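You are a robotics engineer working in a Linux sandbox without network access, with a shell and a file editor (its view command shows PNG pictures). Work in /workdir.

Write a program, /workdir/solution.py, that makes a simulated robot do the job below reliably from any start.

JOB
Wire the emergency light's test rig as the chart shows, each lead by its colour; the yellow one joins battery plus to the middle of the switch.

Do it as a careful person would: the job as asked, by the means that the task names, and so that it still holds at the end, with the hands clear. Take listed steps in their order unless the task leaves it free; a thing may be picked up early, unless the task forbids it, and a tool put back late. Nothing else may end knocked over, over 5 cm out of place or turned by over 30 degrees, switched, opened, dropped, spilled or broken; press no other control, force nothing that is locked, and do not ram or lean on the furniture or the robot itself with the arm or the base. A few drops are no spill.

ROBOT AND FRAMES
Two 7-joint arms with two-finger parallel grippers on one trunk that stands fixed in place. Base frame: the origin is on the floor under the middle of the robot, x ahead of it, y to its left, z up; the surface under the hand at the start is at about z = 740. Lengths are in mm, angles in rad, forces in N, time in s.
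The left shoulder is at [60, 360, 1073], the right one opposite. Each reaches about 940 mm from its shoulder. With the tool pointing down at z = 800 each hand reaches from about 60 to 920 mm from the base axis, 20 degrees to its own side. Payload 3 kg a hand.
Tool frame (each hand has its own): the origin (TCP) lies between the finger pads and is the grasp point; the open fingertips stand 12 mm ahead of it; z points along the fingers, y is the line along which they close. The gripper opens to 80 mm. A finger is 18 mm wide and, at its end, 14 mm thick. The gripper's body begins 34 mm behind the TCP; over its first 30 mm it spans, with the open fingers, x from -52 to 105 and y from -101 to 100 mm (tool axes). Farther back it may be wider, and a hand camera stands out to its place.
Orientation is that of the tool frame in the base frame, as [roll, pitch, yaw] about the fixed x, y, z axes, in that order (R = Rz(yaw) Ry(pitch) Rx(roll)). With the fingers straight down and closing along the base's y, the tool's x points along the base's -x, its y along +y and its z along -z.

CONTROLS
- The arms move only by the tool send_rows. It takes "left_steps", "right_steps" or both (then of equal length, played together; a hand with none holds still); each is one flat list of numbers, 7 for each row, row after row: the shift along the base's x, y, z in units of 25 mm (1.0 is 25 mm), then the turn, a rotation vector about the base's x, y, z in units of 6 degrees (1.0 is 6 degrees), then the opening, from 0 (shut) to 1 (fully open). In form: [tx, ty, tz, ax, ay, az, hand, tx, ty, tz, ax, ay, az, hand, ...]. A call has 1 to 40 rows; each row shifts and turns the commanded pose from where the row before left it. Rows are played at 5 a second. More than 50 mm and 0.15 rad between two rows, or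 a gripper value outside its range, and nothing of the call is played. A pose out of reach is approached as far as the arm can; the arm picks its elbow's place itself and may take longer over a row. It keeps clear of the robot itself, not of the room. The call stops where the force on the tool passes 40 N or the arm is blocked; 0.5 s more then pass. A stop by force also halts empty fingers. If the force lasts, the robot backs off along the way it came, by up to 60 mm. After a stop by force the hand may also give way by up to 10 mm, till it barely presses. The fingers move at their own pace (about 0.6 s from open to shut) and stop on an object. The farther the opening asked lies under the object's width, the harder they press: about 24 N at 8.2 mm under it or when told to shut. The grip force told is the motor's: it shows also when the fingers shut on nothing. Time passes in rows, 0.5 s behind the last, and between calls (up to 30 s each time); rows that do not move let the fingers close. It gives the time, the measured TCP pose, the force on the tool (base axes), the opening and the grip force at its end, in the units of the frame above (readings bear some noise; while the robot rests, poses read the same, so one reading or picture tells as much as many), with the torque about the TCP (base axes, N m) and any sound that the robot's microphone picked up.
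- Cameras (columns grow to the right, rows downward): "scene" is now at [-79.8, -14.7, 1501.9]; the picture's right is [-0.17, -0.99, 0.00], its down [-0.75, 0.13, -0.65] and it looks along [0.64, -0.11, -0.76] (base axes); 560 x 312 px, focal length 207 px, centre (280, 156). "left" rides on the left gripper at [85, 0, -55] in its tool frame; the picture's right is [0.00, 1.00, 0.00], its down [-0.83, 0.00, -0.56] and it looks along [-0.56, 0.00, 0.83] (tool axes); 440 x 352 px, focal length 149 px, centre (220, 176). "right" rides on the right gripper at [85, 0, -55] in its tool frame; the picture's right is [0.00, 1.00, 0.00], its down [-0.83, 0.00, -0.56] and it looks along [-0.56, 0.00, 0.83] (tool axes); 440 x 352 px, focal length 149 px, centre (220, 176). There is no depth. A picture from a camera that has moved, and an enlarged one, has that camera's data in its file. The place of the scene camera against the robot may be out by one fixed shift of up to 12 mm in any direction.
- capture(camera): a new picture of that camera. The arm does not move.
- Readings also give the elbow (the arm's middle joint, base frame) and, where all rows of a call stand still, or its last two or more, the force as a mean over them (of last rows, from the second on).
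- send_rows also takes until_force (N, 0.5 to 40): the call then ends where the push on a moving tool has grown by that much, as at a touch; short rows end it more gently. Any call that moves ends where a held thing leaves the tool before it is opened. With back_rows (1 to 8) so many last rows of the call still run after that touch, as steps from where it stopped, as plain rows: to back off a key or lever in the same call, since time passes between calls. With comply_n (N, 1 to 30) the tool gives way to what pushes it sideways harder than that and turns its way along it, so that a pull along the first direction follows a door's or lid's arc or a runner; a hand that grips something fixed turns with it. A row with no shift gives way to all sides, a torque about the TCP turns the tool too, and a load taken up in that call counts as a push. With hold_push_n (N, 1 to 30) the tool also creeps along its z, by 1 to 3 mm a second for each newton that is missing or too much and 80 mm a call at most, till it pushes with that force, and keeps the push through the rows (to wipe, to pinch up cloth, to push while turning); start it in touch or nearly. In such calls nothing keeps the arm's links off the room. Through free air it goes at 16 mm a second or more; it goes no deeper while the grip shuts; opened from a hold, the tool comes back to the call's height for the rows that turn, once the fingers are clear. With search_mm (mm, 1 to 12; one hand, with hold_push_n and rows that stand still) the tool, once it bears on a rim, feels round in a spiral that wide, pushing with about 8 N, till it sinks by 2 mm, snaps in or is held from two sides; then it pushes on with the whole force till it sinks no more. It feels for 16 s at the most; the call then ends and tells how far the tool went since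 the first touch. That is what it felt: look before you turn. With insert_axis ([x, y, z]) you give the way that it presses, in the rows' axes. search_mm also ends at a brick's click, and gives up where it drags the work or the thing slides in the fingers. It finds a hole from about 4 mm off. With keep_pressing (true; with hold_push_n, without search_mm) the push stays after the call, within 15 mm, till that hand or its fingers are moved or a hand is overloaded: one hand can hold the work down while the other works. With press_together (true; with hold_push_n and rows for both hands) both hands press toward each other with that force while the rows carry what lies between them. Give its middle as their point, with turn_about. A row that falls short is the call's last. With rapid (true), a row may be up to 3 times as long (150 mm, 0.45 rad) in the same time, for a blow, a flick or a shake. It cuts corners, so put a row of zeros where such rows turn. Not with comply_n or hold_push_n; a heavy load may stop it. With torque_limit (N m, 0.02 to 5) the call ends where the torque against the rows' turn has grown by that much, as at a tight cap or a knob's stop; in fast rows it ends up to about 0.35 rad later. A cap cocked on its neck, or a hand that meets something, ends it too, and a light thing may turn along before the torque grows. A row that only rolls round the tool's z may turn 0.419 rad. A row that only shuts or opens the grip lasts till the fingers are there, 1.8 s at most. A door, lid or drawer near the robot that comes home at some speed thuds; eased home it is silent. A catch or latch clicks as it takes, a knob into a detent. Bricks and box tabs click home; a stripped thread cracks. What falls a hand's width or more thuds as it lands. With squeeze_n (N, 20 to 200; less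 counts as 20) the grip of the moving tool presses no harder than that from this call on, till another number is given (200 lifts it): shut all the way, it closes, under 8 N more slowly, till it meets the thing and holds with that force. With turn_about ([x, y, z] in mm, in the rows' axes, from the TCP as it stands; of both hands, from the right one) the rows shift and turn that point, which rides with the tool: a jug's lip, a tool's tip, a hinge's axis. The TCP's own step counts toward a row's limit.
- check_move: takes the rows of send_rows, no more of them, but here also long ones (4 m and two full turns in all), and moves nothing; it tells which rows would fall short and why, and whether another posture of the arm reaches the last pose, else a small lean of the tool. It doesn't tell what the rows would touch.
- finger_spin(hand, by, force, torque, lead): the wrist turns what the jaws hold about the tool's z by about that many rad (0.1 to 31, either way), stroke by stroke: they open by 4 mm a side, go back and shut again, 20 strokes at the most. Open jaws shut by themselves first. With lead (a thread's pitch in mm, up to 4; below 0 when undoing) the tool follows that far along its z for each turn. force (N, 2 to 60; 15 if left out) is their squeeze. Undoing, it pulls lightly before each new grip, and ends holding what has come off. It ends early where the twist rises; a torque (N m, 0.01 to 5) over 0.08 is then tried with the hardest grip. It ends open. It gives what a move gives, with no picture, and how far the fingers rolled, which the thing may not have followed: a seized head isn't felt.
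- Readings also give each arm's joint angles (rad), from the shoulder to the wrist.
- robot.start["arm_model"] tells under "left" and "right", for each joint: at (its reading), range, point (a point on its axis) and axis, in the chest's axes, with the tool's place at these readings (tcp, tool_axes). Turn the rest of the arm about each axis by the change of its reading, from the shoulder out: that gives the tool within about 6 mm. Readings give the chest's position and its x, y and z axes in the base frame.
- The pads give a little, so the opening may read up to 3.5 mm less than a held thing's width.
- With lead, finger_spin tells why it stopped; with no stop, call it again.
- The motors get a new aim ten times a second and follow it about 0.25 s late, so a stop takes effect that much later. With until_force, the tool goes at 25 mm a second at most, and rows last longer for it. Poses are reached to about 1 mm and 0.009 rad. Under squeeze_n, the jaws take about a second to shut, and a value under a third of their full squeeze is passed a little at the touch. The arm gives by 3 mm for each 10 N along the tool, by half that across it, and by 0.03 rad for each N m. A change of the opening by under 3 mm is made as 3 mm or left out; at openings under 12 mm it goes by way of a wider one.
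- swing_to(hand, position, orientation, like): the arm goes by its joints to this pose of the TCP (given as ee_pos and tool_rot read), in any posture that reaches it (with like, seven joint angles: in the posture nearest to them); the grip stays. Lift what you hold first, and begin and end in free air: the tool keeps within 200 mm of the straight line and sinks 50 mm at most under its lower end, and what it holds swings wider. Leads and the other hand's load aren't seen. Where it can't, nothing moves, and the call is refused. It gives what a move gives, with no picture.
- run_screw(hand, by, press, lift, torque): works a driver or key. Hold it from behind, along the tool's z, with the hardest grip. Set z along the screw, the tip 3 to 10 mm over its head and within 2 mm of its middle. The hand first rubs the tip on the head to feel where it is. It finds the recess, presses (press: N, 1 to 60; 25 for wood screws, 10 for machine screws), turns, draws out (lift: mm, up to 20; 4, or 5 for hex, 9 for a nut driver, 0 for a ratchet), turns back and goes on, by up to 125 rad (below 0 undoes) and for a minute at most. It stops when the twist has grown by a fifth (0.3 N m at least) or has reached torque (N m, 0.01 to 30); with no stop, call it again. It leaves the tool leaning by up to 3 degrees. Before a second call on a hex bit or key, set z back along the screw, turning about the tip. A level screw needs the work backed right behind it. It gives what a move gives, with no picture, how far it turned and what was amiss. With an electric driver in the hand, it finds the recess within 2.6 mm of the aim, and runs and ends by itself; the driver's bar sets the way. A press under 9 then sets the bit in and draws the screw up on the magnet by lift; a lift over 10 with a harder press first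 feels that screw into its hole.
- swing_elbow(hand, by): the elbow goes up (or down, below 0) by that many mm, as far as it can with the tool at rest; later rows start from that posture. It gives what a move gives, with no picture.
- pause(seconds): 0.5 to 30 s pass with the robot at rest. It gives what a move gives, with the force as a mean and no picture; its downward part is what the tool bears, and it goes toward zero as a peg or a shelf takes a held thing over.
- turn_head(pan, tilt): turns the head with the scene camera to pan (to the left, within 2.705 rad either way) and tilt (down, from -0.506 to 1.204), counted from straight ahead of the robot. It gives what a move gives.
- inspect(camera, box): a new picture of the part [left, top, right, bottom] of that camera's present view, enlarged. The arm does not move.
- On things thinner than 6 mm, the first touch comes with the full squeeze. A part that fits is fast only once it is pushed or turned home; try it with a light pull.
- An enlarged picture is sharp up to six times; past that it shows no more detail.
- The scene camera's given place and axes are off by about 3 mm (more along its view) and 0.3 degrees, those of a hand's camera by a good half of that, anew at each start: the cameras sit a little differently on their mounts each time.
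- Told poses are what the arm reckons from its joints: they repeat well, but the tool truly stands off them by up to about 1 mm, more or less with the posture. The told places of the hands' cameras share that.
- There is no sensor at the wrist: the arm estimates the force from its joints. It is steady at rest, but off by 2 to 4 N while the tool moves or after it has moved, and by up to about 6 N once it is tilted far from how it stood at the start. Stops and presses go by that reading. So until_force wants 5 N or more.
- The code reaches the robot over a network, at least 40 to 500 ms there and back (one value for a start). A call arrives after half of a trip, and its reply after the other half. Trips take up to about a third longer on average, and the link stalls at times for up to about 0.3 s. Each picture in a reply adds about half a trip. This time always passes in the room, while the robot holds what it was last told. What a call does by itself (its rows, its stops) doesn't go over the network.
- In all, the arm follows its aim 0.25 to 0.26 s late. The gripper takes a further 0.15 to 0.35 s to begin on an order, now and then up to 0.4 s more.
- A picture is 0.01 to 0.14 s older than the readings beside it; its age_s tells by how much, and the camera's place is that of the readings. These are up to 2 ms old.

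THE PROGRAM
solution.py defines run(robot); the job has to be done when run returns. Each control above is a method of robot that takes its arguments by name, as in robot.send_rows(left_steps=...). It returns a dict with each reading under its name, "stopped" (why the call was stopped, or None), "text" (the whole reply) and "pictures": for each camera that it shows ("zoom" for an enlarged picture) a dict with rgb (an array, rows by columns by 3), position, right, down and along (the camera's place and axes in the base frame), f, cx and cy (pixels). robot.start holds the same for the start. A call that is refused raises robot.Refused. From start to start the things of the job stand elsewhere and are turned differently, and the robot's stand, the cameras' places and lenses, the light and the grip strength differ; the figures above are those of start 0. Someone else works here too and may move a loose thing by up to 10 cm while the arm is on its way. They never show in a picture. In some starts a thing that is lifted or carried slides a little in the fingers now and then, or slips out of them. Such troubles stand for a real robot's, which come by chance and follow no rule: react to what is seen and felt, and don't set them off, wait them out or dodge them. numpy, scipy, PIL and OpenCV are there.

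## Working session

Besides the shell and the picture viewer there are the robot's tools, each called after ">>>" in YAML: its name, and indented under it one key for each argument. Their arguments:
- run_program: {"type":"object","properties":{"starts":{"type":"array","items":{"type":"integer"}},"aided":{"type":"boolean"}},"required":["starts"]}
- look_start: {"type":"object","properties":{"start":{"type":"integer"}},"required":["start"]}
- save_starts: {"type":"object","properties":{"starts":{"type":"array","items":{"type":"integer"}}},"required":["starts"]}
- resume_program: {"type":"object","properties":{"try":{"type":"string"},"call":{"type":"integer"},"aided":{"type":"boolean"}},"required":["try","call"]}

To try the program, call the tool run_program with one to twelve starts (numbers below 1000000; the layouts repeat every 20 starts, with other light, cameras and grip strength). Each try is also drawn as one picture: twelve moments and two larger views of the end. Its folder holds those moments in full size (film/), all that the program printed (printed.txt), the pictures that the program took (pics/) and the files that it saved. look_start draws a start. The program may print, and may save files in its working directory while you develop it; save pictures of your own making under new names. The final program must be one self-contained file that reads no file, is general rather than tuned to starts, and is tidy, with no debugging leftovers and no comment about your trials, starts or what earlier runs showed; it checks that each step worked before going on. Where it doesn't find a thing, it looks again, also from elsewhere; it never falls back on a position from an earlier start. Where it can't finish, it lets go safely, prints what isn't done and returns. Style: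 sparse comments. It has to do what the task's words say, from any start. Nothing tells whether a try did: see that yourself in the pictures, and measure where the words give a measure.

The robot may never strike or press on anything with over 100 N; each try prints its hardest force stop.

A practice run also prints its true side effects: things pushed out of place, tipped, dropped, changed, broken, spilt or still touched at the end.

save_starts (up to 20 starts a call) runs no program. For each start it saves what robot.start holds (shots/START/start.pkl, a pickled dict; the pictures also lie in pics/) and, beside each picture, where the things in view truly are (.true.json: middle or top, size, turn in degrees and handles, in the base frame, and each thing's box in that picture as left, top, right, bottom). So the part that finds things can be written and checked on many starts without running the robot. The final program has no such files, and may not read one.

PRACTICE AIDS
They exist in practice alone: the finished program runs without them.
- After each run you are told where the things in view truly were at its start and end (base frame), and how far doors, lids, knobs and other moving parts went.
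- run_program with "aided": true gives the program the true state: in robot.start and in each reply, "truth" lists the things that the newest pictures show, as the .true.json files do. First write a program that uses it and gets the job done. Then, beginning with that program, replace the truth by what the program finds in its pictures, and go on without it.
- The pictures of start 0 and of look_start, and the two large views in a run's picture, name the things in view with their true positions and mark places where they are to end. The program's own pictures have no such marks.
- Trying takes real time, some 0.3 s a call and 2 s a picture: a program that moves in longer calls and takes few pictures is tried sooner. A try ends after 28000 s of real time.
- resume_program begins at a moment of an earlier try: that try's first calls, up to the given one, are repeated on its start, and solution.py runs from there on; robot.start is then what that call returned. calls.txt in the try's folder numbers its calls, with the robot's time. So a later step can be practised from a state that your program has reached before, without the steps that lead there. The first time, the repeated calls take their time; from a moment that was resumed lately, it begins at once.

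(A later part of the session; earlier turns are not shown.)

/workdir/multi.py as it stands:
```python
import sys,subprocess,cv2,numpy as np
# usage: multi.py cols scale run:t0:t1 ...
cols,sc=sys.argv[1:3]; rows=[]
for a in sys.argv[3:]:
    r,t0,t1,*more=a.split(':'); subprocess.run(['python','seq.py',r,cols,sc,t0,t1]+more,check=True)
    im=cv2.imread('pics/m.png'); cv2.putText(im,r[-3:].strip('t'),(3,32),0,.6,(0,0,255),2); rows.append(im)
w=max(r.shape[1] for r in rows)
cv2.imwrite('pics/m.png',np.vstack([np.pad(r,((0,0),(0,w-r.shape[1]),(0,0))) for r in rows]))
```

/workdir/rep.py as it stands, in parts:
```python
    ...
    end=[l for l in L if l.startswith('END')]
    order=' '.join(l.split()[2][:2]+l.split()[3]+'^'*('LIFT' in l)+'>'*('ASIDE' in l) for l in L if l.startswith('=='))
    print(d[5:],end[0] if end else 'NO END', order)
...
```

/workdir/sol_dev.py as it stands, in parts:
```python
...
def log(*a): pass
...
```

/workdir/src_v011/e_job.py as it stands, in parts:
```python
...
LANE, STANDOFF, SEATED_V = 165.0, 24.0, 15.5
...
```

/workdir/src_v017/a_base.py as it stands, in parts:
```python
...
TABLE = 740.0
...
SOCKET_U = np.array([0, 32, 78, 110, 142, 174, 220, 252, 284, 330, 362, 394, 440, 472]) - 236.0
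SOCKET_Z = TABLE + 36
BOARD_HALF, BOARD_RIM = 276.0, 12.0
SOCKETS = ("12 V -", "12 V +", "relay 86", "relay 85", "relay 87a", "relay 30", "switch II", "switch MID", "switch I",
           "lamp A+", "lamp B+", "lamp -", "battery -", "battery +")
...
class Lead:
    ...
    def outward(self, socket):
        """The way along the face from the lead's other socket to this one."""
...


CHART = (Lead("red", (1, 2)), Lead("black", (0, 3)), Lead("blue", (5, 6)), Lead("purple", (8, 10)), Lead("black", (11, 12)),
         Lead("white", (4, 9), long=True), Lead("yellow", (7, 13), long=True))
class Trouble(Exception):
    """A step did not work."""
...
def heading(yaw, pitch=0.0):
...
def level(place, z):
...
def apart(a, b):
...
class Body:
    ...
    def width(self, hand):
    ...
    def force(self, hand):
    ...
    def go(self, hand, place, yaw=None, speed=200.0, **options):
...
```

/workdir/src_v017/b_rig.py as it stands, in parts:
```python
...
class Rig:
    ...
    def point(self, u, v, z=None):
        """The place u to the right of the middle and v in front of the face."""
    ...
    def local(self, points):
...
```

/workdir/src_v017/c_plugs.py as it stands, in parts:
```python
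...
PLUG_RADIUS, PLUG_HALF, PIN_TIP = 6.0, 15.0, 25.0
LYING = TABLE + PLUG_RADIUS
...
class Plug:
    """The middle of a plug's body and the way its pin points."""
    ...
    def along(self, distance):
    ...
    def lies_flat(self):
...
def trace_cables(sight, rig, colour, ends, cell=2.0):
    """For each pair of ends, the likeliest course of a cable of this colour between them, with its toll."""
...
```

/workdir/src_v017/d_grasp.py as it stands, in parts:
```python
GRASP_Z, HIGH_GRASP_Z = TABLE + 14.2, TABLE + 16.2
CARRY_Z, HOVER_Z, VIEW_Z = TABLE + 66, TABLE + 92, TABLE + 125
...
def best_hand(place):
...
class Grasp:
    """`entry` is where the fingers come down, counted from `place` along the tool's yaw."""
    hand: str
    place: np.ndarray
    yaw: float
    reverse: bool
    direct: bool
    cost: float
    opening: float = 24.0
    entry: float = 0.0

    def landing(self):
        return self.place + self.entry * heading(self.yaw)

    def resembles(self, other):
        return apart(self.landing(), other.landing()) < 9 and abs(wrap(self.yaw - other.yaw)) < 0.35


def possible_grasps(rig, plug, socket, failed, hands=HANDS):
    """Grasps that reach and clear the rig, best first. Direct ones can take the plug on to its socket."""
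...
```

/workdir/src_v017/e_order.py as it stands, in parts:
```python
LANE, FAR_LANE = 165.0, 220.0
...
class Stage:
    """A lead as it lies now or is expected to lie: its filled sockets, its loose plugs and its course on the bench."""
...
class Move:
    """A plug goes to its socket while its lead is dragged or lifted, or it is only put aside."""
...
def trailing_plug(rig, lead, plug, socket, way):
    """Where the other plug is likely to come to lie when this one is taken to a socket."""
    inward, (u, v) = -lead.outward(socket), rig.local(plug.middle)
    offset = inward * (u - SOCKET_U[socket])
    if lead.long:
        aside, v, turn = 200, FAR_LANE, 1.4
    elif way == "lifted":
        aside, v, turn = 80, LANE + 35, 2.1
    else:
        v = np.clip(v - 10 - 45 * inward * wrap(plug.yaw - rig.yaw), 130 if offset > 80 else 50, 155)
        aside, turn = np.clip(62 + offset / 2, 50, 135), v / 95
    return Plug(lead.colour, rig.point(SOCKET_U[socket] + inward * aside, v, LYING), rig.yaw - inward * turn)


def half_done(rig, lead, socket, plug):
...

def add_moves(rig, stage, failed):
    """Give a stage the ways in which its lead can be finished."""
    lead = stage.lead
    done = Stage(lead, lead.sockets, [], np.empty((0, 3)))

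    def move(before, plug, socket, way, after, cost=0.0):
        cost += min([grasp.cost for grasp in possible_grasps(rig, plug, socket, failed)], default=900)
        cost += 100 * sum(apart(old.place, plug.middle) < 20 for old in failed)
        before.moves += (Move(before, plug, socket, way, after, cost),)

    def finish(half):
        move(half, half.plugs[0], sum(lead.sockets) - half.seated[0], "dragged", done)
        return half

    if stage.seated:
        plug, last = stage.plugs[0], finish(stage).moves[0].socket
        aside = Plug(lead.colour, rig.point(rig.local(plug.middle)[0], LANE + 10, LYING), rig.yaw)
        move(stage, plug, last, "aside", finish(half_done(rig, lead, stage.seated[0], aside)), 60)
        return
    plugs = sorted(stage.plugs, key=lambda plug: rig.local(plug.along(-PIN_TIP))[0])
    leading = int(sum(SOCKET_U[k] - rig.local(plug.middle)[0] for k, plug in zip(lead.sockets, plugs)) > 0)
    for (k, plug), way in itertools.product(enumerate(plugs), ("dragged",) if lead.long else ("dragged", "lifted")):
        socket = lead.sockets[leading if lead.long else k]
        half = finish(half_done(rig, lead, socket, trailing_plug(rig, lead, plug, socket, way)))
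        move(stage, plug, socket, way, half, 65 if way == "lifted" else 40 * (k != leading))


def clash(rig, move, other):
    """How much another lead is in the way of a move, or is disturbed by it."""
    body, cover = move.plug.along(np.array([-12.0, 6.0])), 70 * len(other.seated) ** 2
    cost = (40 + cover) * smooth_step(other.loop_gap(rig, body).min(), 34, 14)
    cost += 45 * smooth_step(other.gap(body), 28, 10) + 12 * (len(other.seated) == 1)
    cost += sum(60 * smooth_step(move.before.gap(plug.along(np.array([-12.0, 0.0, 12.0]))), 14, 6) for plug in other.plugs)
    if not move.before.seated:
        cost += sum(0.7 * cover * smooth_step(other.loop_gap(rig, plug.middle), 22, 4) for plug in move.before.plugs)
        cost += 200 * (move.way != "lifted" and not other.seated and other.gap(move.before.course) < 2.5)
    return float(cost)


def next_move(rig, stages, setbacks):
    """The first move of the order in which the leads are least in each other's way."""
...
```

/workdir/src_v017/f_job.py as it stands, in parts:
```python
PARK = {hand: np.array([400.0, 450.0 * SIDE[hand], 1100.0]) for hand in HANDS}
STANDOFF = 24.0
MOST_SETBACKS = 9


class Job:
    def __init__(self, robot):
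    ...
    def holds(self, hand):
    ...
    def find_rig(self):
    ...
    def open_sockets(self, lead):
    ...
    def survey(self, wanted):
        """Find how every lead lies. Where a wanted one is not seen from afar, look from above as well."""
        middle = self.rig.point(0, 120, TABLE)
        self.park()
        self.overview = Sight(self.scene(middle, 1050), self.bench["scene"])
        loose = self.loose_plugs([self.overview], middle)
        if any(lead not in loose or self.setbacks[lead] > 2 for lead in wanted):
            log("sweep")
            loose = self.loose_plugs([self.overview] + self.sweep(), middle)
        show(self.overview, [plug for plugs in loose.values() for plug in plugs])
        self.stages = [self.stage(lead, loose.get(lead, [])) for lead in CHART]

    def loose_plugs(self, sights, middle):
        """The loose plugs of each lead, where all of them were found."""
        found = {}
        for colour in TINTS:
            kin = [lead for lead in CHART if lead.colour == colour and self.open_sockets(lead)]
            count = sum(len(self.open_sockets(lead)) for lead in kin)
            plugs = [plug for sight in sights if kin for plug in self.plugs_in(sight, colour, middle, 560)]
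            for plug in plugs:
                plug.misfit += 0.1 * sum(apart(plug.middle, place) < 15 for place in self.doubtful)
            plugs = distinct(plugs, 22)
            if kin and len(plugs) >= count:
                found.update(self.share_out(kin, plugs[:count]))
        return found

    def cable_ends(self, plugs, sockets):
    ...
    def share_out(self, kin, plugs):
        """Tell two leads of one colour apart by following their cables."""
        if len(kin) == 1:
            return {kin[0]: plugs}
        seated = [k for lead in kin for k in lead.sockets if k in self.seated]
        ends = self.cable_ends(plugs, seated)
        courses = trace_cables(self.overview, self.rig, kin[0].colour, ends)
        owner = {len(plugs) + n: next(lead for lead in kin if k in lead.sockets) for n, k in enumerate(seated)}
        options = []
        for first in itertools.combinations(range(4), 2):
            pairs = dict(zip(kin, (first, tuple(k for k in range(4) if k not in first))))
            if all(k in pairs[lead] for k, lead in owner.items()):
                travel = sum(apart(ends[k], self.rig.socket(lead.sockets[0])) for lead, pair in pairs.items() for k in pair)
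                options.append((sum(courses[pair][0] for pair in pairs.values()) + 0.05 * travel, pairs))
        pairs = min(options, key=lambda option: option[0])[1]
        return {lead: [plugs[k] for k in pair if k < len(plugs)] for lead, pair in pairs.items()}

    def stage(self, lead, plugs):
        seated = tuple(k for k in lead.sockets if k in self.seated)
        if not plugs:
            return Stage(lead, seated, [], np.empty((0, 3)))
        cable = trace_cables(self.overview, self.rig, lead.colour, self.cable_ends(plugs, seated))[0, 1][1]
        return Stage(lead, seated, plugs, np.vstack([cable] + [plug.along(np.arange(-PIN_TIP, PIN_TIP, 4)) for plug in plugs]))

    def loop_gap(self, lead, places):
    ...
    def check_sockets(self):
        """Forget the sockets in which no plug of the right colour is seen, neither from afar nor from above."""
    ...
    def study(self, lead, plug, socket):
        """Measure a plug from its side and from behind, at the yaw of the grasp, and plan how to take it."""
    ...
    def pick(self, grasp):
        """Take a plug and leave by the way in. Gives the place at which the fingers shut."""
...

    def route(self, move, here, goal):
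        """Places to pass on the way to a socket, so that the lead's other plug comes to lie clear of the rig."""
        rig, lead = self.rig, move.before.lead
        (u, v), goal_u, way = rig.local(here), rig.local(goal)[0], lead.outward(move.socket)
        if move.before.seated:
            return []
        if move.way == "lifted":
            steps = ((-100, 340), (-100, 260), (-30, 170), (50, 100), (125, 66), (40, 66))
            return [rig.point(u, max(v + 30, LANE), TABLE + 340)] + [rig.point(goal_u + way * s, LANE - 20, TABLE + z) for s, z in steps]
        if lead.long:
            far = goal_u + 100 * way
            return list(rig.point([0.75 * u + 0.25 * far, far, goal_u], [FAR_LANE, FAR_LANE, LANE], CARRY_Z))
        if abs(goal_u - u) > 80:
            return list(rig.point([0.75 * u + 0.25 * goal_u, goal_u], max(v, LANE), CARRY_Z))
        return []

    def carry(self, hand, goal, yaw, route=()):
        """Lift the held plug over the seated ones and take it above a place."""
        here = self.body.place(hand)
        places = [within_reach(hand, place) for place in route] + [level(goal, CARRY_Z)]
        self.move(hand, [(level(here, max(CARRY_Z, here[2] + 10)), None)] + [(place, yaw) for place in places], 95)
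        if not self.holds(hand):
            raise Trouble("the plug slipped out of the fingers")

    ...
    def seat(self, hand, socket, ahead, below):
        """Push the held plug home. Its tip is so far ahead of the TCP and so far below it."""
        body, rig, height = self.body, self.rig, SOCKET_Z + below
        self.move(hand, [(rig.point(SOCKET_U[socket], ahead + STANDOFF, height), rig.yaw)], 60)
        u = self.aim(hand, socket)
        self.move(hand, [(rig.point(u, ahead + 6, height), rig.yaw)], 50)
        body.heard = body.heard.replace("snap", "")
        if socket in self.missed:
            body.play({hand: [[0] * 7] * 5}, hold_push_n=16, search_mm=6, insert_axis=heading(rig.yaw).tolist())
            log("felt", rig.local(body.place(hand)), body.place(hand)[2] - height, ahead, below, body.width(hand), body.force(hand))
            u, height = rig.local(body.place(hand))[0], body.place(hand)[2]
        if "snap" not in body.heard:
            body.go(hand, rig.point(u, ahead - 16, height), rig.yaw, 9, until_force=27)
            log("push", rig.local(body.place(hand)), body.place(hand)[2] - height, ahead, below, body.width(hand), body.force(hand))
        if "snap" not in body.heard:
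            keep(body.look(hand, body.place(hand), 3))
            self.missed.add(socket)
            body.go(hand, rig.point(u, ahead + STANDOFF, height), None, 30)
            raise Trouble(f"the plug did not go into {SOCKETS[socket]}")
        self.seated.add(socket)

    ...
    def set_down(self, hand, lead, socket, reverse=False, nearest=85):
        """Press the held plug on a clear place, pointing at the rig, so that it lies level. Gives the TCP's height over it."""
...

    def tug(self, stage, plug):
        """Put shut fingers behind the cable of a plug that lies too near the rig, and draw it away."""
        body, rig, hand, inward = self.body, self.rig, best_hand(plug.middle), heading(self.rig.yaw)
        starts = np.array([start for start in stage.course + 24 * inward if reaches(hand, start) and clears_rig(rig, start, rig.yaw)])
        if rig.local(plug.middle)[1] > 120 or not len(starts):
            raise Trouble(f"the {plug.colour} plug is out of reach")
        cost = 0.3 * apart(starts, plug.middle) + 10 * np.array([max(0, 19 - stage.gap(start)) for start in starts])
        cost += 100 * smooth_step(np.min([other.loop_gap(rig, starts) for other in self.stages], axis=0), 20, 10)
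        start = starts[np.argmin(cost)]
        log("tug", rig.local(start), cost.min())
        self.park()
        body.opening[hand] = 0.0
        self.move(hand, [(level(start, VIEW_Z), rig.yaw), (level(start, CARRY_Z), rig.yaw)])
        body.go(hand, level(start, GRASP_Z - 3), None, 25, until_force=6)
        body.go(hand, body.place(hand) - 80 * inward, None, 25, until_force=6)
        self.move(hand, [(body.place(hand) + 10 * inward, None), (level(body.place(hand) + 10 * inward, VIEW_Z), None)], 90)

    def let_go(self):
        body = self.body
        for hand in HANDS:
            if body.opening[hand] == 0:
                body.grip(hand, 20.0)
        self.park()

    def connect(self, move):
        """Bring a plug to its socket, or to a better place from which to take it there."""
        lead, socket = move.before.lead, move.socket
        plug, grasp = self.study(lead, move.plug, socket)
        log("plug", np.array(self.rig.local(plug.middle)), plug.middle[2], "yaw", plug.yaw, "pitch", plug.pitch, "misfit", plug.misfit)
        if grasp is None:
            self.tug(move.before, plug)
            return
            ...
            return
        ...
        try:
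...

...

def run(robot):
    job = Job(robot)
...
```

View /workdir/pics/m.png

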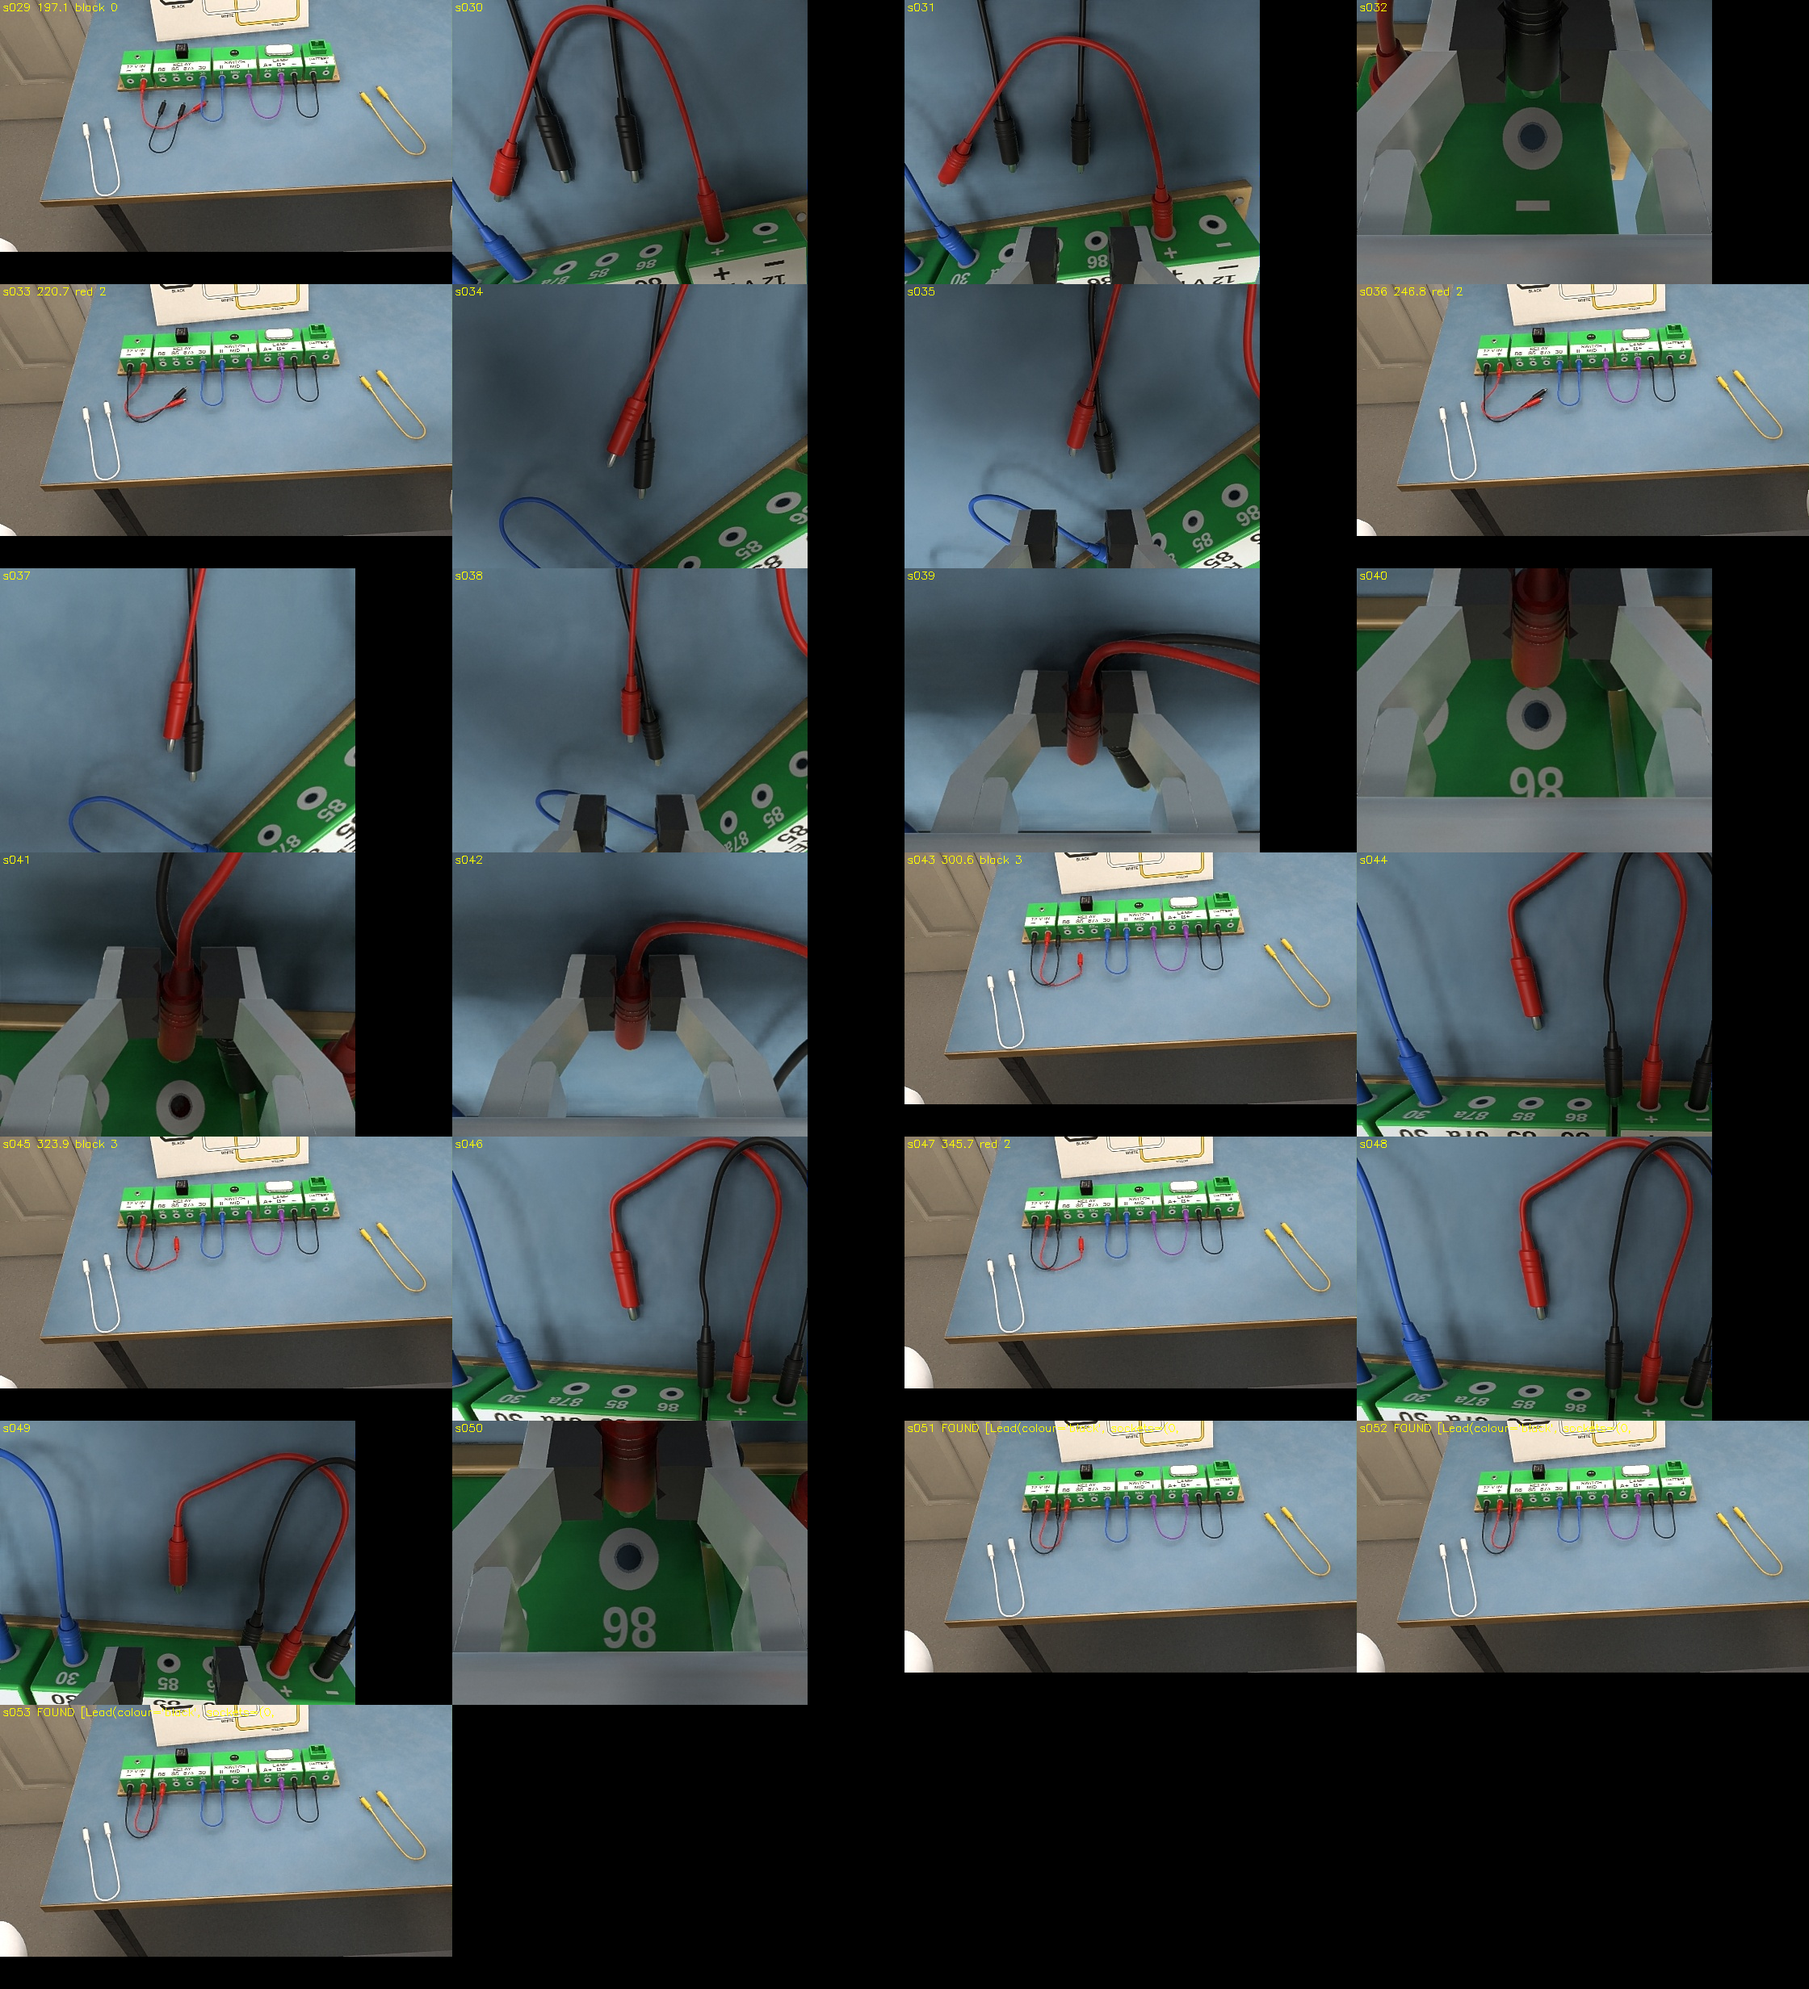

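```bash
cd /workdir && cat > trail.py <<'E'
import sys,glob,re,numpy as np
U=np.array([0,32,78,110,142,174,220,252,284,330,362,394,440,472])-236
P={0:3,3:0,1:2,2:1,5:6,6:5,8:10,10:8,11:12,12:11,4:9,9:4,7:13,13:7}
for d in sorted(glob.glob(f'runs/{sys.argv[1]}*')):
    L=[l for l in open(d+'/log.txt').read().split('\n') if l.startswith('==')]
    for k,l in enumerate(L):
        if sys.argv[2] in l:
            s=int(l.split()[3]); n=[m for m in L[k+1:] if int(m.split()[3])==P[s]]
            if not n: continue
            f=lambda m:[float(x) for x in re.findall(r'-?\d+\.?\d*',m.split(None,4)[4])]
            a,b=f(l),f(n[0]); inw=1 if P[s]>s else -1
            print(d[9:],l.split()[1:4],'from %4.0f %4.0f %5.2f'%(inw*(a[0]-U[s]),a[1],inw*a[2]),' trail %4.0f %4.0f %5.2f'%(inw*(b[0]-U[s]),b[1],-inw*b[2]),'next' if n[0] is L[k+1] else '')
E
python trail.py 017 LIFT; python multi.py 6 0.7 017_start75:314:315:all 017_start75:454:455:all 017_start76:135:136:all 017_start83:305:306:all; for r in "75 314.6" "75 454.8" "76 135.9" "83 305.5"; do set -- $r; grep -v pic runs/017_start$1/log.txt | grep -A10 "== $2" | cut -c1-130| grep -v ring; done
```

```text
start73 ['119.5', 'blue', '5'] from   40  154 -0.63  trail   87  178  1.77 next
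start74 ['9.5', 'red', '1'] from  -53   73 -0.06  trail   68  180  1.75 
start74 ['137.2', 'blue', '5'] from   19  169 -0.09  trail   53  196  2.05 
start75 ['149.8', 'black', '0'] from  164   69  0.39  trail   71  200  1.94 next
start76 ['300.1', 'red', '2'] from  -59  128  0.10  trail   56  209  2.20 next
start77 ['41.8', 'red', '1'] from  -59  143 -0.25  trail  137  105  1.25 
start78 ['162.7', 'red', '1'] from  -35  118 -0.42  trail   79   96  1.11 
start80 ['8.7', 'red', '1'] from    0  172  0.43  trail   35  215  2.29 
start81 ['42.7', 'black', '3'] from  -43   56 -0.19  trail   63  201  1.83 
start82 ['70.2', 'black', '0'] from  122  162 -0.35  trail   67  171  1.55 next
start83 ['34.8', 'red', '1'] from  -47  162 -0.19  trail  104  116  1.11 
== 314.6 purple 8 [ 52.28 177.35] yaw 1.91 
plug [ 49.85 179.04] 746.61 yaw 1.92 pitch 0.0 misfit 0.01
grasp right [361.8   17.24 754.2 ] 1.92 rev False direct True cost 30.67 op 24.0 entry 0
down [361.2  18.  754.1] [0.  0.6 2.1] 23.8
shut [361.2  17.9 754.2] [-0.1  0.7  2. ] 10.7
   * 340.1 None stopped in row 12 (right hand): the force on the tool changed by as much as was asked; the commanded pose now  
push [48.03 21.91] -2.7 27.18 8.2 10.9 [-2.4  0.8  1.3]
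trouble the plug did not go into switch I
set down [50. 85.] 7.6 [-0.6 -2.4 18. ]
eased 7.8 [ 0.8 -0.4  2.9]
== 454.8 yellow 7 [262.03 163.78] yaw 0.34 
plug [262.11 163.3 ] 747.04 yaw 0.34 pitch -0.0 misfit 0.01
grasp right [ 373.97 -193.16  754.2 ] 0.34 rev False direct True cost 31.69 op 24.0 entry 0
down [ 373.4 -193.5  753.6] [0.5 0.1 1. ] 23.8
shut [ 373.5 -193.5  753.7] [0.5 0.3 1.2] 10.9
push [14.93 24.07] -5.9 28.56 7.7 11.2 [-25.4  -3.8  -4.2]
trouble the plug did not go into switch MID
set down [100. 175.] 8.3 [ 5.4 -2.4 16.2]
eased 7.6 [0.5 0.4 1.4]
TROUBLE the plug did not go into switch MID
== 135.9 red 2 [-278.46   34.39] yaw 0.44 
plug [-278.57   32.35] 746.13 yaw 0.43 pitch 0.0 misfit 0.02
grasp left [599.35 395.46 754.2 ] 0.18 rev False direct True cost 42.25 op 28.0 entry 0
down [599.7 395.4 755. ] [0.7 2.8 1.9] 27.5
shut [599.7 395.4 753.9] [ 2.4  1.3 -0.5] 10.6
   * 164.2 None stopped in row 13 (left hand): the force on the tool changed by as much as was asked; the commanded pose now l 
push [-158.01   24.66] -1.9 31.71 7.9 10.6 [ 2.5  0.6 -4.8]
trouble the plug did not go into relay 86
set down [-100.  135.] 8.7 [-0.9  2.  12.8]
eased 8.8 [ 3.1 -0.3 -1.1]
== 305.5 white 9 [-297.05   35.98] yaw -0.56 
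plug [-295.77   37.11] 746.62 yaw -0.57 pitch 0.0 misfit 0.02
grasp left [499.79 417.78 754.2 ] -0.57 rev False direct True cost 29.19 op 24.0 entry 0
down [500.  417.7 753.6] [ 0.3 -0.6  0.6] 23.7
shut [500.  417.6 753.4] [ 0.3 -0.7  0.6] 10.8
push [94.58 22.64] -4.0 27.72 7.4 11.1 [-27.4   3.    0.1]
trouble the plug did not go into lamp A+
set down [ 20. 145.] 9.3 [ 2.5  3.2 19.9]
eased 9.4 [ 2.4 -0.3  4.1]
TROUBLE the plug did not go into lamp A+
```

View /workdir/pics/m.png

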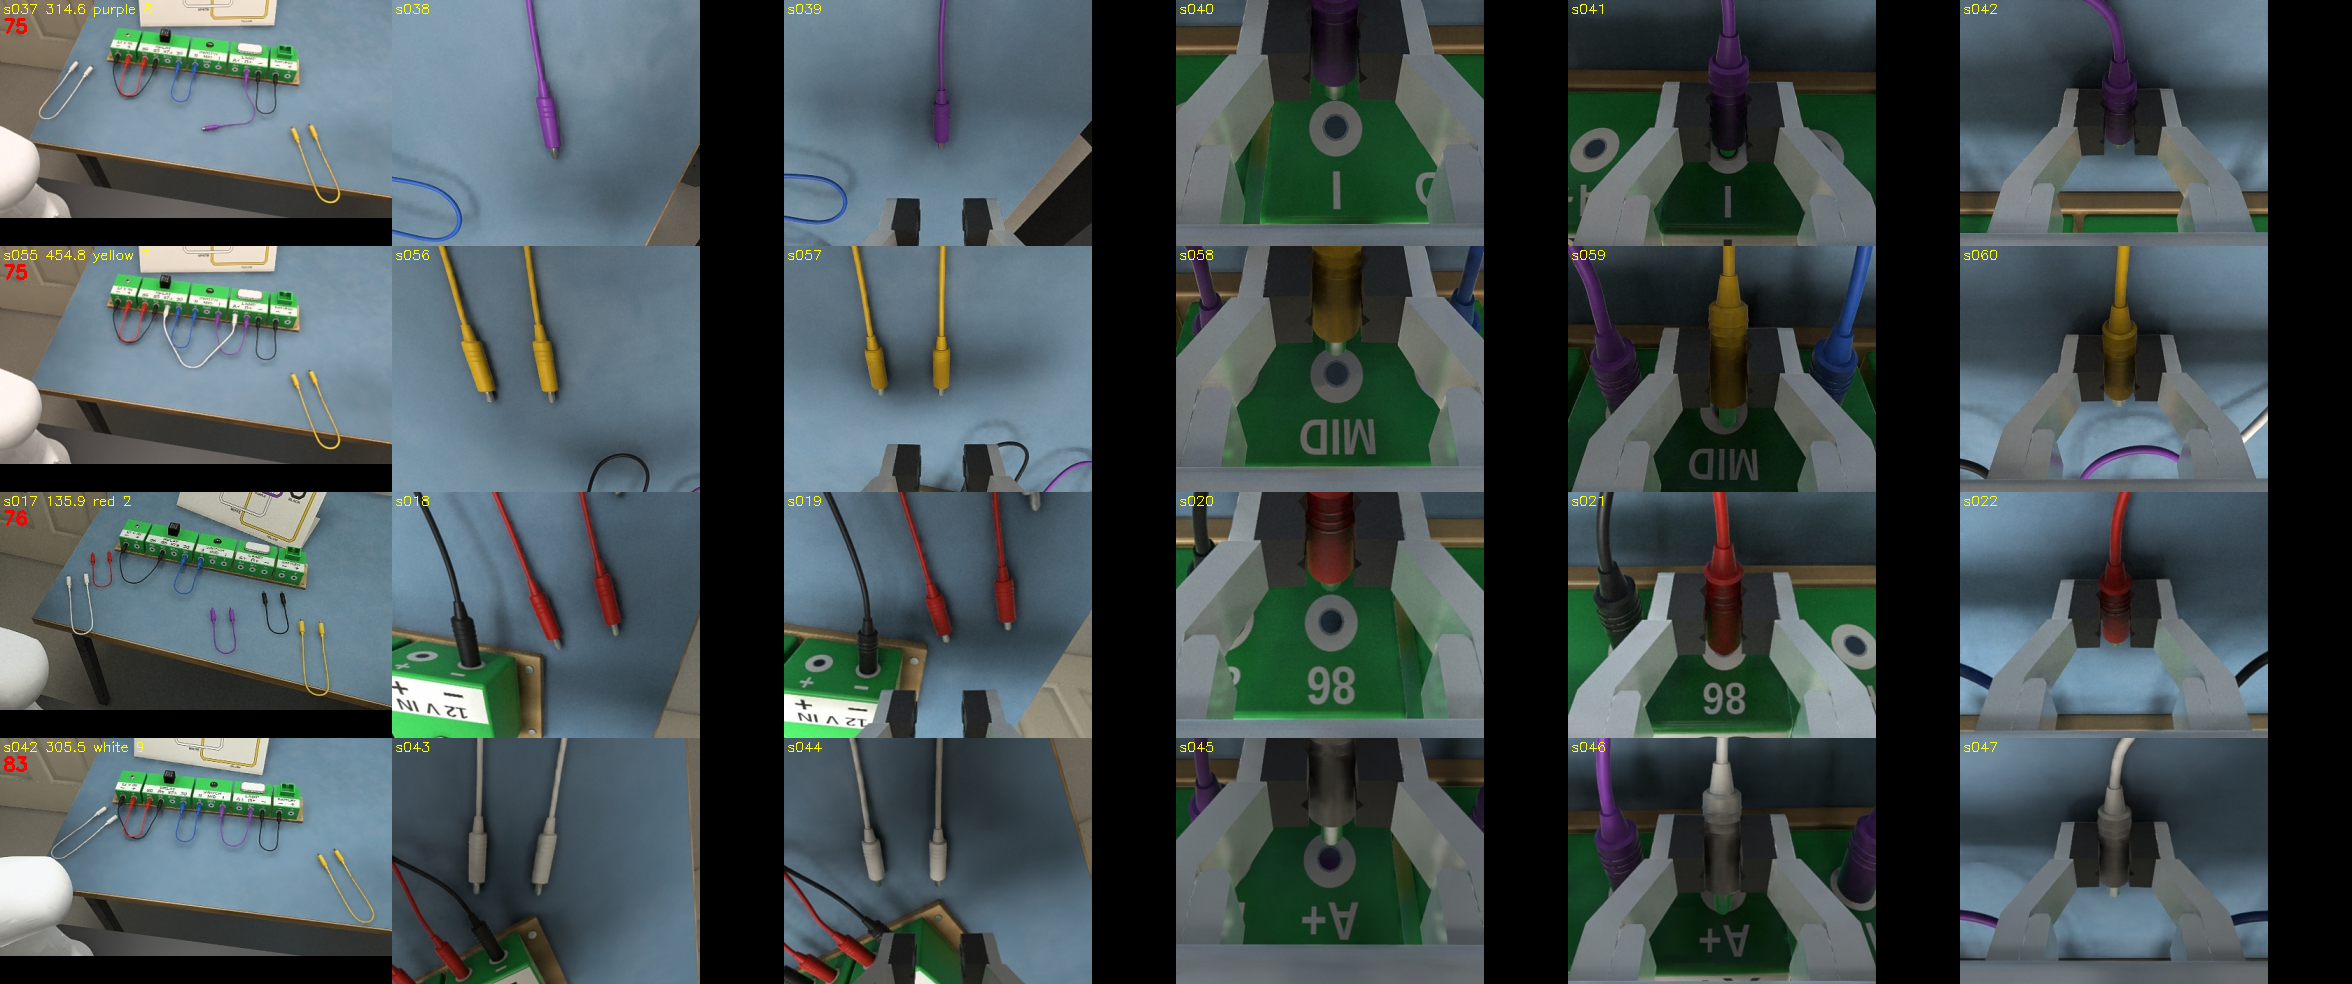

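```bash
cd /workdir && grep -l "slipped" runs/*/log.txt; python - <<'E'
p='src/f_job.py'; s=open(p).read()

# guarded approach
old='''        self.move(hand, [(rig.point(u, ahead + 6, height), rig.yaw)], 50)
        body.heard = body.heard.replace("snap", "")
'''
new='''        body.heard = body.heard.replace("snap", "")
        body.go(hand, rig.point(u, ahead + 6, height), rig.yaw, 25, until_force=9)
        if rig.local(body.place(hand))[1] > ahead + 11:
            body.go(hand, rig.point(u, ahead + STANDOFF, height), None, 30)
            raise Trouble(f"something is in front of {SOCKETS[socket]}")
'''
assert old in s; s=s.replace(old,new)

# drop the tug
a=s.index('    def tug(self'); b=s.index('    def let_go(self')
s=s[:a]+s[b:]

a=s.index('    def route(self'); b=s.index('    def carry(self')
s=s[:a]+'''    def route(self, lead, socket, way, here):
        """Places to pass on the way to a socket, so that the lead's other plug comes to lie clear of the rig."""
        rig, (u, v), goal_u, outward = self.rig, self.rig.local(here), SOCKET_U[socket], lead.outward(socket)
        if self.seated & set(lead.sockets):
            return []
        if way == "lifted":
            aside, height = HOP.T * (1.3 if lead.long else 1.0)
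            lane = LANE + (15 if lead.long else -20)
            return [rig.point(u, max(v + 30, LANE), CARRY_Z + height[0]), *rig.point(goal_u + outward * aside, lane, CARRY_Z + height)]
        if lead.long:
            far = goal_u + 100 * outward
            return list(rig.point([0.75 * u + 0.25 * far, far, goal_u], [FAR_LANE, FAR_LANE, LANE], CARRY_Z))
        if abs(goal_u - u) > 80:
            return list(rig.point([0.75 * u + 0.25 * goal_u, goal_u], max(v, LANE), CARRY_Z))
        return []

'''+s[b:]
s=s.replace('''STANDOFF = 24.0
MOST_SETBACKS = 9
''','''STANDOFF = 24.0
# The way down with a hanging lead: how far beyond the socket, and how far above the carrying height.
HOP = np.array([(-100, 274), (-100, 194), (-30, 104), (50, 34), (125, 0), (40, 0)], float)
MOST_SETBACKS = 12
''')

a=s.index('    def connect(self'); b=s.index('def run(robot)')
s=s[:a]+'''    def deliver(self, hand, lead, socket, way, ahead, below):
        """Take the held plug to its socket and seat it, or else put it down."""
        try:
            route = self.route(lead, socket, way, self.body.place(hand))
            self.carry(hand, self.rig.point(SOCKET_U[socket], ahead + STANDOFF), self.rig.yaw, route)
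            self.seat(hand, socket, ahead, below)
        except Trouble as trouble:
            log("trouble", trouble)
            if self.holds(hand):
                self.set_down(hand, lead, socket)
            raise

    def connect(self, move):
        """Bring a plug to its socket, or to a better place from which to take it there."""
        lead, socket = move.before.lead, move.socket
        plug, grasp = self.study(lead, move.plug, socket)
        log("plug", np.array(self.rig.local(plug.middle)), plug.middle[2], "yaw", plug.yaw, "pitch", plug.pitch, "misfit", plug.misfit)
        if grasp is None:
            raise Trouble(f"the fingers cannot get at the {plug.colour} plug")
        log("grasp", grasp.hand, grasp.place, grasp.yaw, "rev", grasp.reverse, "direct", grasp.direct, "cost", grasp.cost, "op", grasp.opening, "entry", grasp.entry)
        hand, shut_at = grasp.hand, self.pick(grasp)
        ahead, below = (plug.middle - shut_at) @ heading(plug.yaw) + PIN_TIP, shut_at[2] - LYING
        if move.way == "aside" or not grasp.direct:
            self.set_down(hand, lead, socket, grasp.reverse, LANE)
            return
        if not plug.lies_flat() or below > 9.5:
            below = self.set_down(hand, lead, socket)
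        self.deliver(hand, lead, socket, move.way, ahead, below)

    def lay_anew(self, lead, socket):
        """Free a lead whose loose plug cannot be had: pull its other plug, lift it all and lay it down again."""
        body, rig = self.body, self.rig
        place = rig.point(SOCKET_U[socket], SEATED_V + 3, SOCKET_Z + GRASP_Z - LYING)
        hand = best_hand(place)
        self.move(hand, [(level(place, VIEW_Z), rig.yaw)], 240)
        shut_at = self.pick(Grasp(hand, place, rig.yaw, opening=20.0))
        self.move(hand, [(shut_at - 30 * heading(rig.yaw), None)], 30)
        self.seated.remove(socket)
        log("pulled", body.width(hand), body.force(hand))
        self.deliver(hand, lead, socket, "lifted", rig.local(shut_at)[1] - SEATED_V + PIN_TIP, shut_at[2] - SOCKET_Z)

    def attempt(self, lead, step, *arguments):
        """Try a step, and count a setback for its lead unless one more of its plugs is in afterwards."""
        before = len(self.open_sockets(lead))
        try:
            step(*arguments)
        except Trouble as trouble:
            log("TROUBLE", trouble)
        self.setbacks[lead] += len(self.open_sockets(lead)) >= before
        self.let_go()

    def advance(self, leads):
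        """Look at the bench and take the next step with one of these leads."""
        self.survey(leads)
        waiting = sorted((stage for stage in self.stages if stage.lead in leads), key=lambda stage: self.setbacks[stage.lead])
        for stage in waiting:
            add_moves(self.rig, stage, self.failed)
            if stage.seated and (not stage.moves or self.setbacks[stage.lead] % 4 == 3):
                log("==", self.body.state["t"], stage.lead.colour, stage.seated[0], "[0 0] yaw 0 RELAY")
                self.attempt(stage.lead, self.lay_anew, stage.lead, stage.seated[0])
                return
        if any(stage.moves for stage in waiting):
            move = next_move(self.rig, self.stages, self.setbacks)
            log("==", self.body.state["t"], move.plug.colour, move.socket, np.array(self.rig.local(move.plug.middle)), "yaw", move.plug.yaw, {"lifted": "LIFT", "aside": "ASIDE"}.get(move.way, ""))
            self.attempt(move.before.lead, self.connect, move)
            return
        log("NOT FOUND", leads)
        for lead in leads:
            self.setbacks[lead] += 4

    def wire(self):
        self.find_rig()
        while True:
            if "pop" in self.body.heard or len(self.seated) == len(SOCKETS):
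                self.body.heard = ""
                self.check_sockets()
            leads = [lead for lead in CHART if self.open_sockets(lead) and self.setbacks[lead] < MOST_SETBACKS]
            if not leads:
                return
            # The long leads lie over the short ones, so they come last.
            self.advance([lead for lead in leads if not lead.long] or leads)


'''+s[b:]

# a lead of which only one plug is seen
old='''        loose = self.loose_plugs([self.overview], middle)
        if any(lead not in loose or self.setbacks[lead] > 2 for lead in wanted):
'''
new='''        loose = self.loose_plugs([self.overview], middle)
        if any(len(loose.get(lead, [])) < len(self.open_sockets(lead)) or self.setbacks[lead] > 1 for lead in wanted):
'''
assert old in s; s=s.replace(old,new)
old='''        """The loose plugs of each lead, where all of them were found."""'''
new='''        """The loose plugs of each lead, as far as they can be told."""'''
assert old in s; s=s.replace(old,new)
old='''            if kin and len(plugs) >= count:
                found.update(self.share_out(kin, plugs[:count]))
'''
new='''            if len(kin) == 1:
                found[kin[0]] = plugs[:count]
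            elif kin and len(plugs) >= count:
                found.update(self.share_out(kin, plugs[:count]))
'''
assert old in s; s=s.replace(old,new)
old='''        if len(kin) == 1:
            return {kin[0]: plugs}
'''
assert old in s; s=s.replace(old,'')
old='''        if not plugs:
            return Stage(lead, seated, [], np.empty((0, 3)))
        cable = trace_cables(self.overview, self.rig, lead.colour, self.cable_ends(plugs, seated))[0, 1][1]
        return Stage(lead, seated, plugs, np.vstack([cable] + [plug.along(np.arange(-PIN_TIP, PIN_TIP, 4)) for plug in plugs]))
'''
new='''        course = [np.empty((0, 3))] + [plug.along(np.arange(-PIN_TIP, PIN_TIP, 4)) for plug in plugs]
        if plugs and len(plugs) + len(seated) == 2:
            course.append(trace_cables(self.overview, self.rig, lead.colour, self.cable_ends(plugs, seated))[0, 1][1])
        return Stage(lead, seated, plugs, np.vstack(course))
'''
assert old in s; s=s.replace(old,new)
open(p,'w').write(s)

p='src/e_order.py'; s=open(p).read()
s=s.replace("aside, v, turn = 80, LANE + 35, 2.1","aside, v, turn = 80, LANE + 15, 1.8")
a=s.index('def add_moves'); b=s.index('def clash')
s=s[:a]+'''def add_moves(rig, stage, failed):
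    """Give a stage the ways in which its lead can be finished."""
    lead = stage.lead
    done = Stage(lead, lead.sockets, [], np.empty((0, 3)))

    def move(before, plug, socket, way, after, cost=0.0):
        grasps = possible_grasps(rig, plug, socket, failed)
        if grasps or before is not stage:
            cost += (grasps[0].cost if grasps else 900) + 100 * sum(apart(old.place, plug.middle) < 20 for old in failed)
            before.moves += (Move(before, plug, socket, way, after, cost),)

    def finish(half):
        move(half, half.plugs[0], sum(lead.sockets) - half.seated[0], "dragged", done)
        return half

    if not stage.plugs:
        return
    if stage.seated:
        plug, socket = finish(stage).plugs[0], stage.seated[0]
        aside = Plug(lead.colour, rig.point(rig.local(plug.middle)[0], LANE + 10, LYING), rig.yaw)
        move(stage, plug, sum(lead.sockets) - socket, "aside", finish(half_done(rig, lead, socket, aside)), 60)
        return
    plugs = sorted(stage.plugs, key=lambda plug: rig.local(plug.along(-PIN_TIP))[0])
    leading = int(sum(SOCKET_U[k] - rig.local(plug.middle)[0] for k, plug in zip(lead.sockets, plugs)) > 0)
    ways = ("lifted",) if len(plugs) == 1 else ("dragged",) if lead.long else ("dragged", "lifted")
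    for (k, plug), way in itertools.product(enumerate(plugs), ways):
        socket = lead.sockets[leading if lead.long else k]
        half = finish(half_done(rig, lead, socket, trailing_plug(rig, lead, plug, socket, way)))
        move(stage, plug, socket, way, half, 65 if way == "lifted" else 40 * (k != leading))


'''+s[b:]
open(p,'w').write(s)

p='src/d_grasp.py'; s=open(p).read()
s=s.replace('''    reverse: bool
    direct: bool
    cost: float
''','''    reverse: bool = False
    direct: bool = True
    cost: float = 0.0
''')
open(p,'w').write(s)
p='src/a_base.py'; s=open(p).read()
s=s.replace('''SOCKET_Z = TABLE + 36
''','''SOCKET_Z, SEATED_V = TABLE + 36, 16.0
''')
open(p,'w').write(s)
E
sed -i "s/+'>'\*('ASIDE' in l)/+'>'*('ASIDE' in l)+'!'*('RELAY' in l)/" rep.py; cat mkexp.sh exp4.py; grep -n "345\.\|33[0-9]\.\|29[0-9]\.\|30[0-9]\." runs/017_start78/calls.txt | cut -c1-100 | head -20
```

```text
cd /workdir; cat src/[a-f]_*.py devlog.py exp4.py > solution.py; echo "SEATED, STEPS = $1, $2" >> solution.py


_plain_run = run


def run(robot):
    """Resume in the middle of a job: find out what is seated, then do a few steps."""
    class Wrapped:
        def __getattr__(self, name):
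            return getattr(robot, name)
    wrapped = Wrapped()
    pictures = {c: robot.capture(camera=c)["pictures"][c] for c in ("scene", "left", "right")}
    wrapped.start = dict(robot.pause(seconds=0.5), pictures=pictures)
    plain_find, plain_connect, count = Job.find_rig, Job.connect, [0]

    def find_rig(self):
        plain_find(self)
        self.seated = set(SEATED)

    def connect(self, move):
        count[0] += 1
        if count[0] > STEPS:
            raise robot.Refused("enough")
        plain_connect(self, move)
    Job.find_rig, Job.connect = find_rig, connect
    _plain_run(wrapped)


175:175 291.2 s send_rows
176:176 291.2 s inspect
177:177 296.0 s send_rows
178:178 296.1 s inspect
179:179 296.3 s inspect
180:180 297.9 s send_rows
181:181 298.0 s inspect
182:182 298.2 s inspect
183:183 300.6 s send_rows
196:196 334.1 s send_rows
197:197 334.2 s inspect
198:198 336.7 s send_rows
199:199 336.7 s inspect
206:206 345.7 s send_rows
```

```bash
cd /workdir && sed -n 168,178p runs/017_start78/calls.txt; sh mkexp.sh "[0,1,5,6,8,10,11,12]" 4; python -m pyflakes solution.py
```

```text
168 278.9 s send_rows
169 281.2 s send_rows
170 282.1 s send_rows
171 284.7 s send_rows
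172 285.7 s send_rows
173 285.7 s inspect
174 287.2 s send_rows
175 291.2 s send_rows
176 291.2 s inspect
177 296.0 s send_rows
178 296.1 s inspect
python3.13: No module named pyflakes
```

>>> resume_program:
  try: "017_start78"
  call: 175

```text
start 78: the program ran to its end; ended at 469 s after 108 calls; force stops 1, the hardest at 44 N; side effects: none; picture: runs/018_start78/film.png
truly, at the start (base frame, mm): white patch lead middle [376.0, 293.0, 742.0]; white plug middle [469.0, 349.0, 746.0], turned -72.0 degrees; white plug middle [484.0, 304.0, 746.0], turned -72.0 degrees; red patch lead middle [396.0, 265.0, 745.0]; red plug middle [470.0, 258.0, 746.0], turned -113.0 degrees; red plug middle [451.0, 214.0, 746.0], turned -114.0 degrees; black patch lead middle [446.0, 174.0, 743.0]; black plug middle [526.0, 181.0, 746.0], turned -103.0 degrees; black plug middle [515.0, 134.0, 746.0], turned -103.0 degrees; blue patch lead middle [390.0, 64.0, 743.0]; blue plug middle [465.0, 58.0, 746.0], turned -113.0 degrees; blue plug middle [446.0, 14.0, 746.0], turned -113.0 degrees; purple patch lead middle [393.0, -65.0, 743.0]; purple plug middle [464.0, -44.0, 746.0], turned -92.0 degrees; purple plug middle [462.0, -92.0, 746.0], turned -92.0 degrees; black patch lead middle [441.0, -217.0, 743.0]
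truly, at the end (base frame, mm): white patch lead middle [375.0, 294.0, 742.0]; white plug middle [469.0, 349.0, 746.0], turned -72.0 degrees; white plug middle [484.0, 304.0, 746.0], turned -72.0 degrees; red patch lead middle [508.0, 208.0, 759.0]; red plug middle [573.0, 224.0, 776.0], turned -90.0 degrees; red plug middle [573.0, 178.0, 776.0], turned -90.0 degrees; black patch lead middle [506.0, 205.0, 759.0]; black plug middle [573.0, 256.0, 776.0], turned -90.0 degrees; black plug middle [573.0, 146.0, 776.0], turned -90.0 degrees; blue patch lead middle [503.0, 60.0, 772.0]; blue plug middle [573.0, 82.0, 777.0], turned -90.0 degrees; blue plug middle [573.0, 36.0, 776.0], turned -90.0 degrees; purple patch lead middle [504.0, -66.0, 769.0]; purple plug middle [573.0, -28.0, 776.0], turned -90.0 degrees; purple plug middle [573.0, -106.0, 776.0], turned -90.0 degrees; black patch lead middle [503.0, -160.0, 770.0]
Stopped: enough
Not done: the white lead is not plugged into relay 87a.
Not done: the white lead is not plugged into lamp A+.
Not done: the yellow lead is not plugged into battery +.
```

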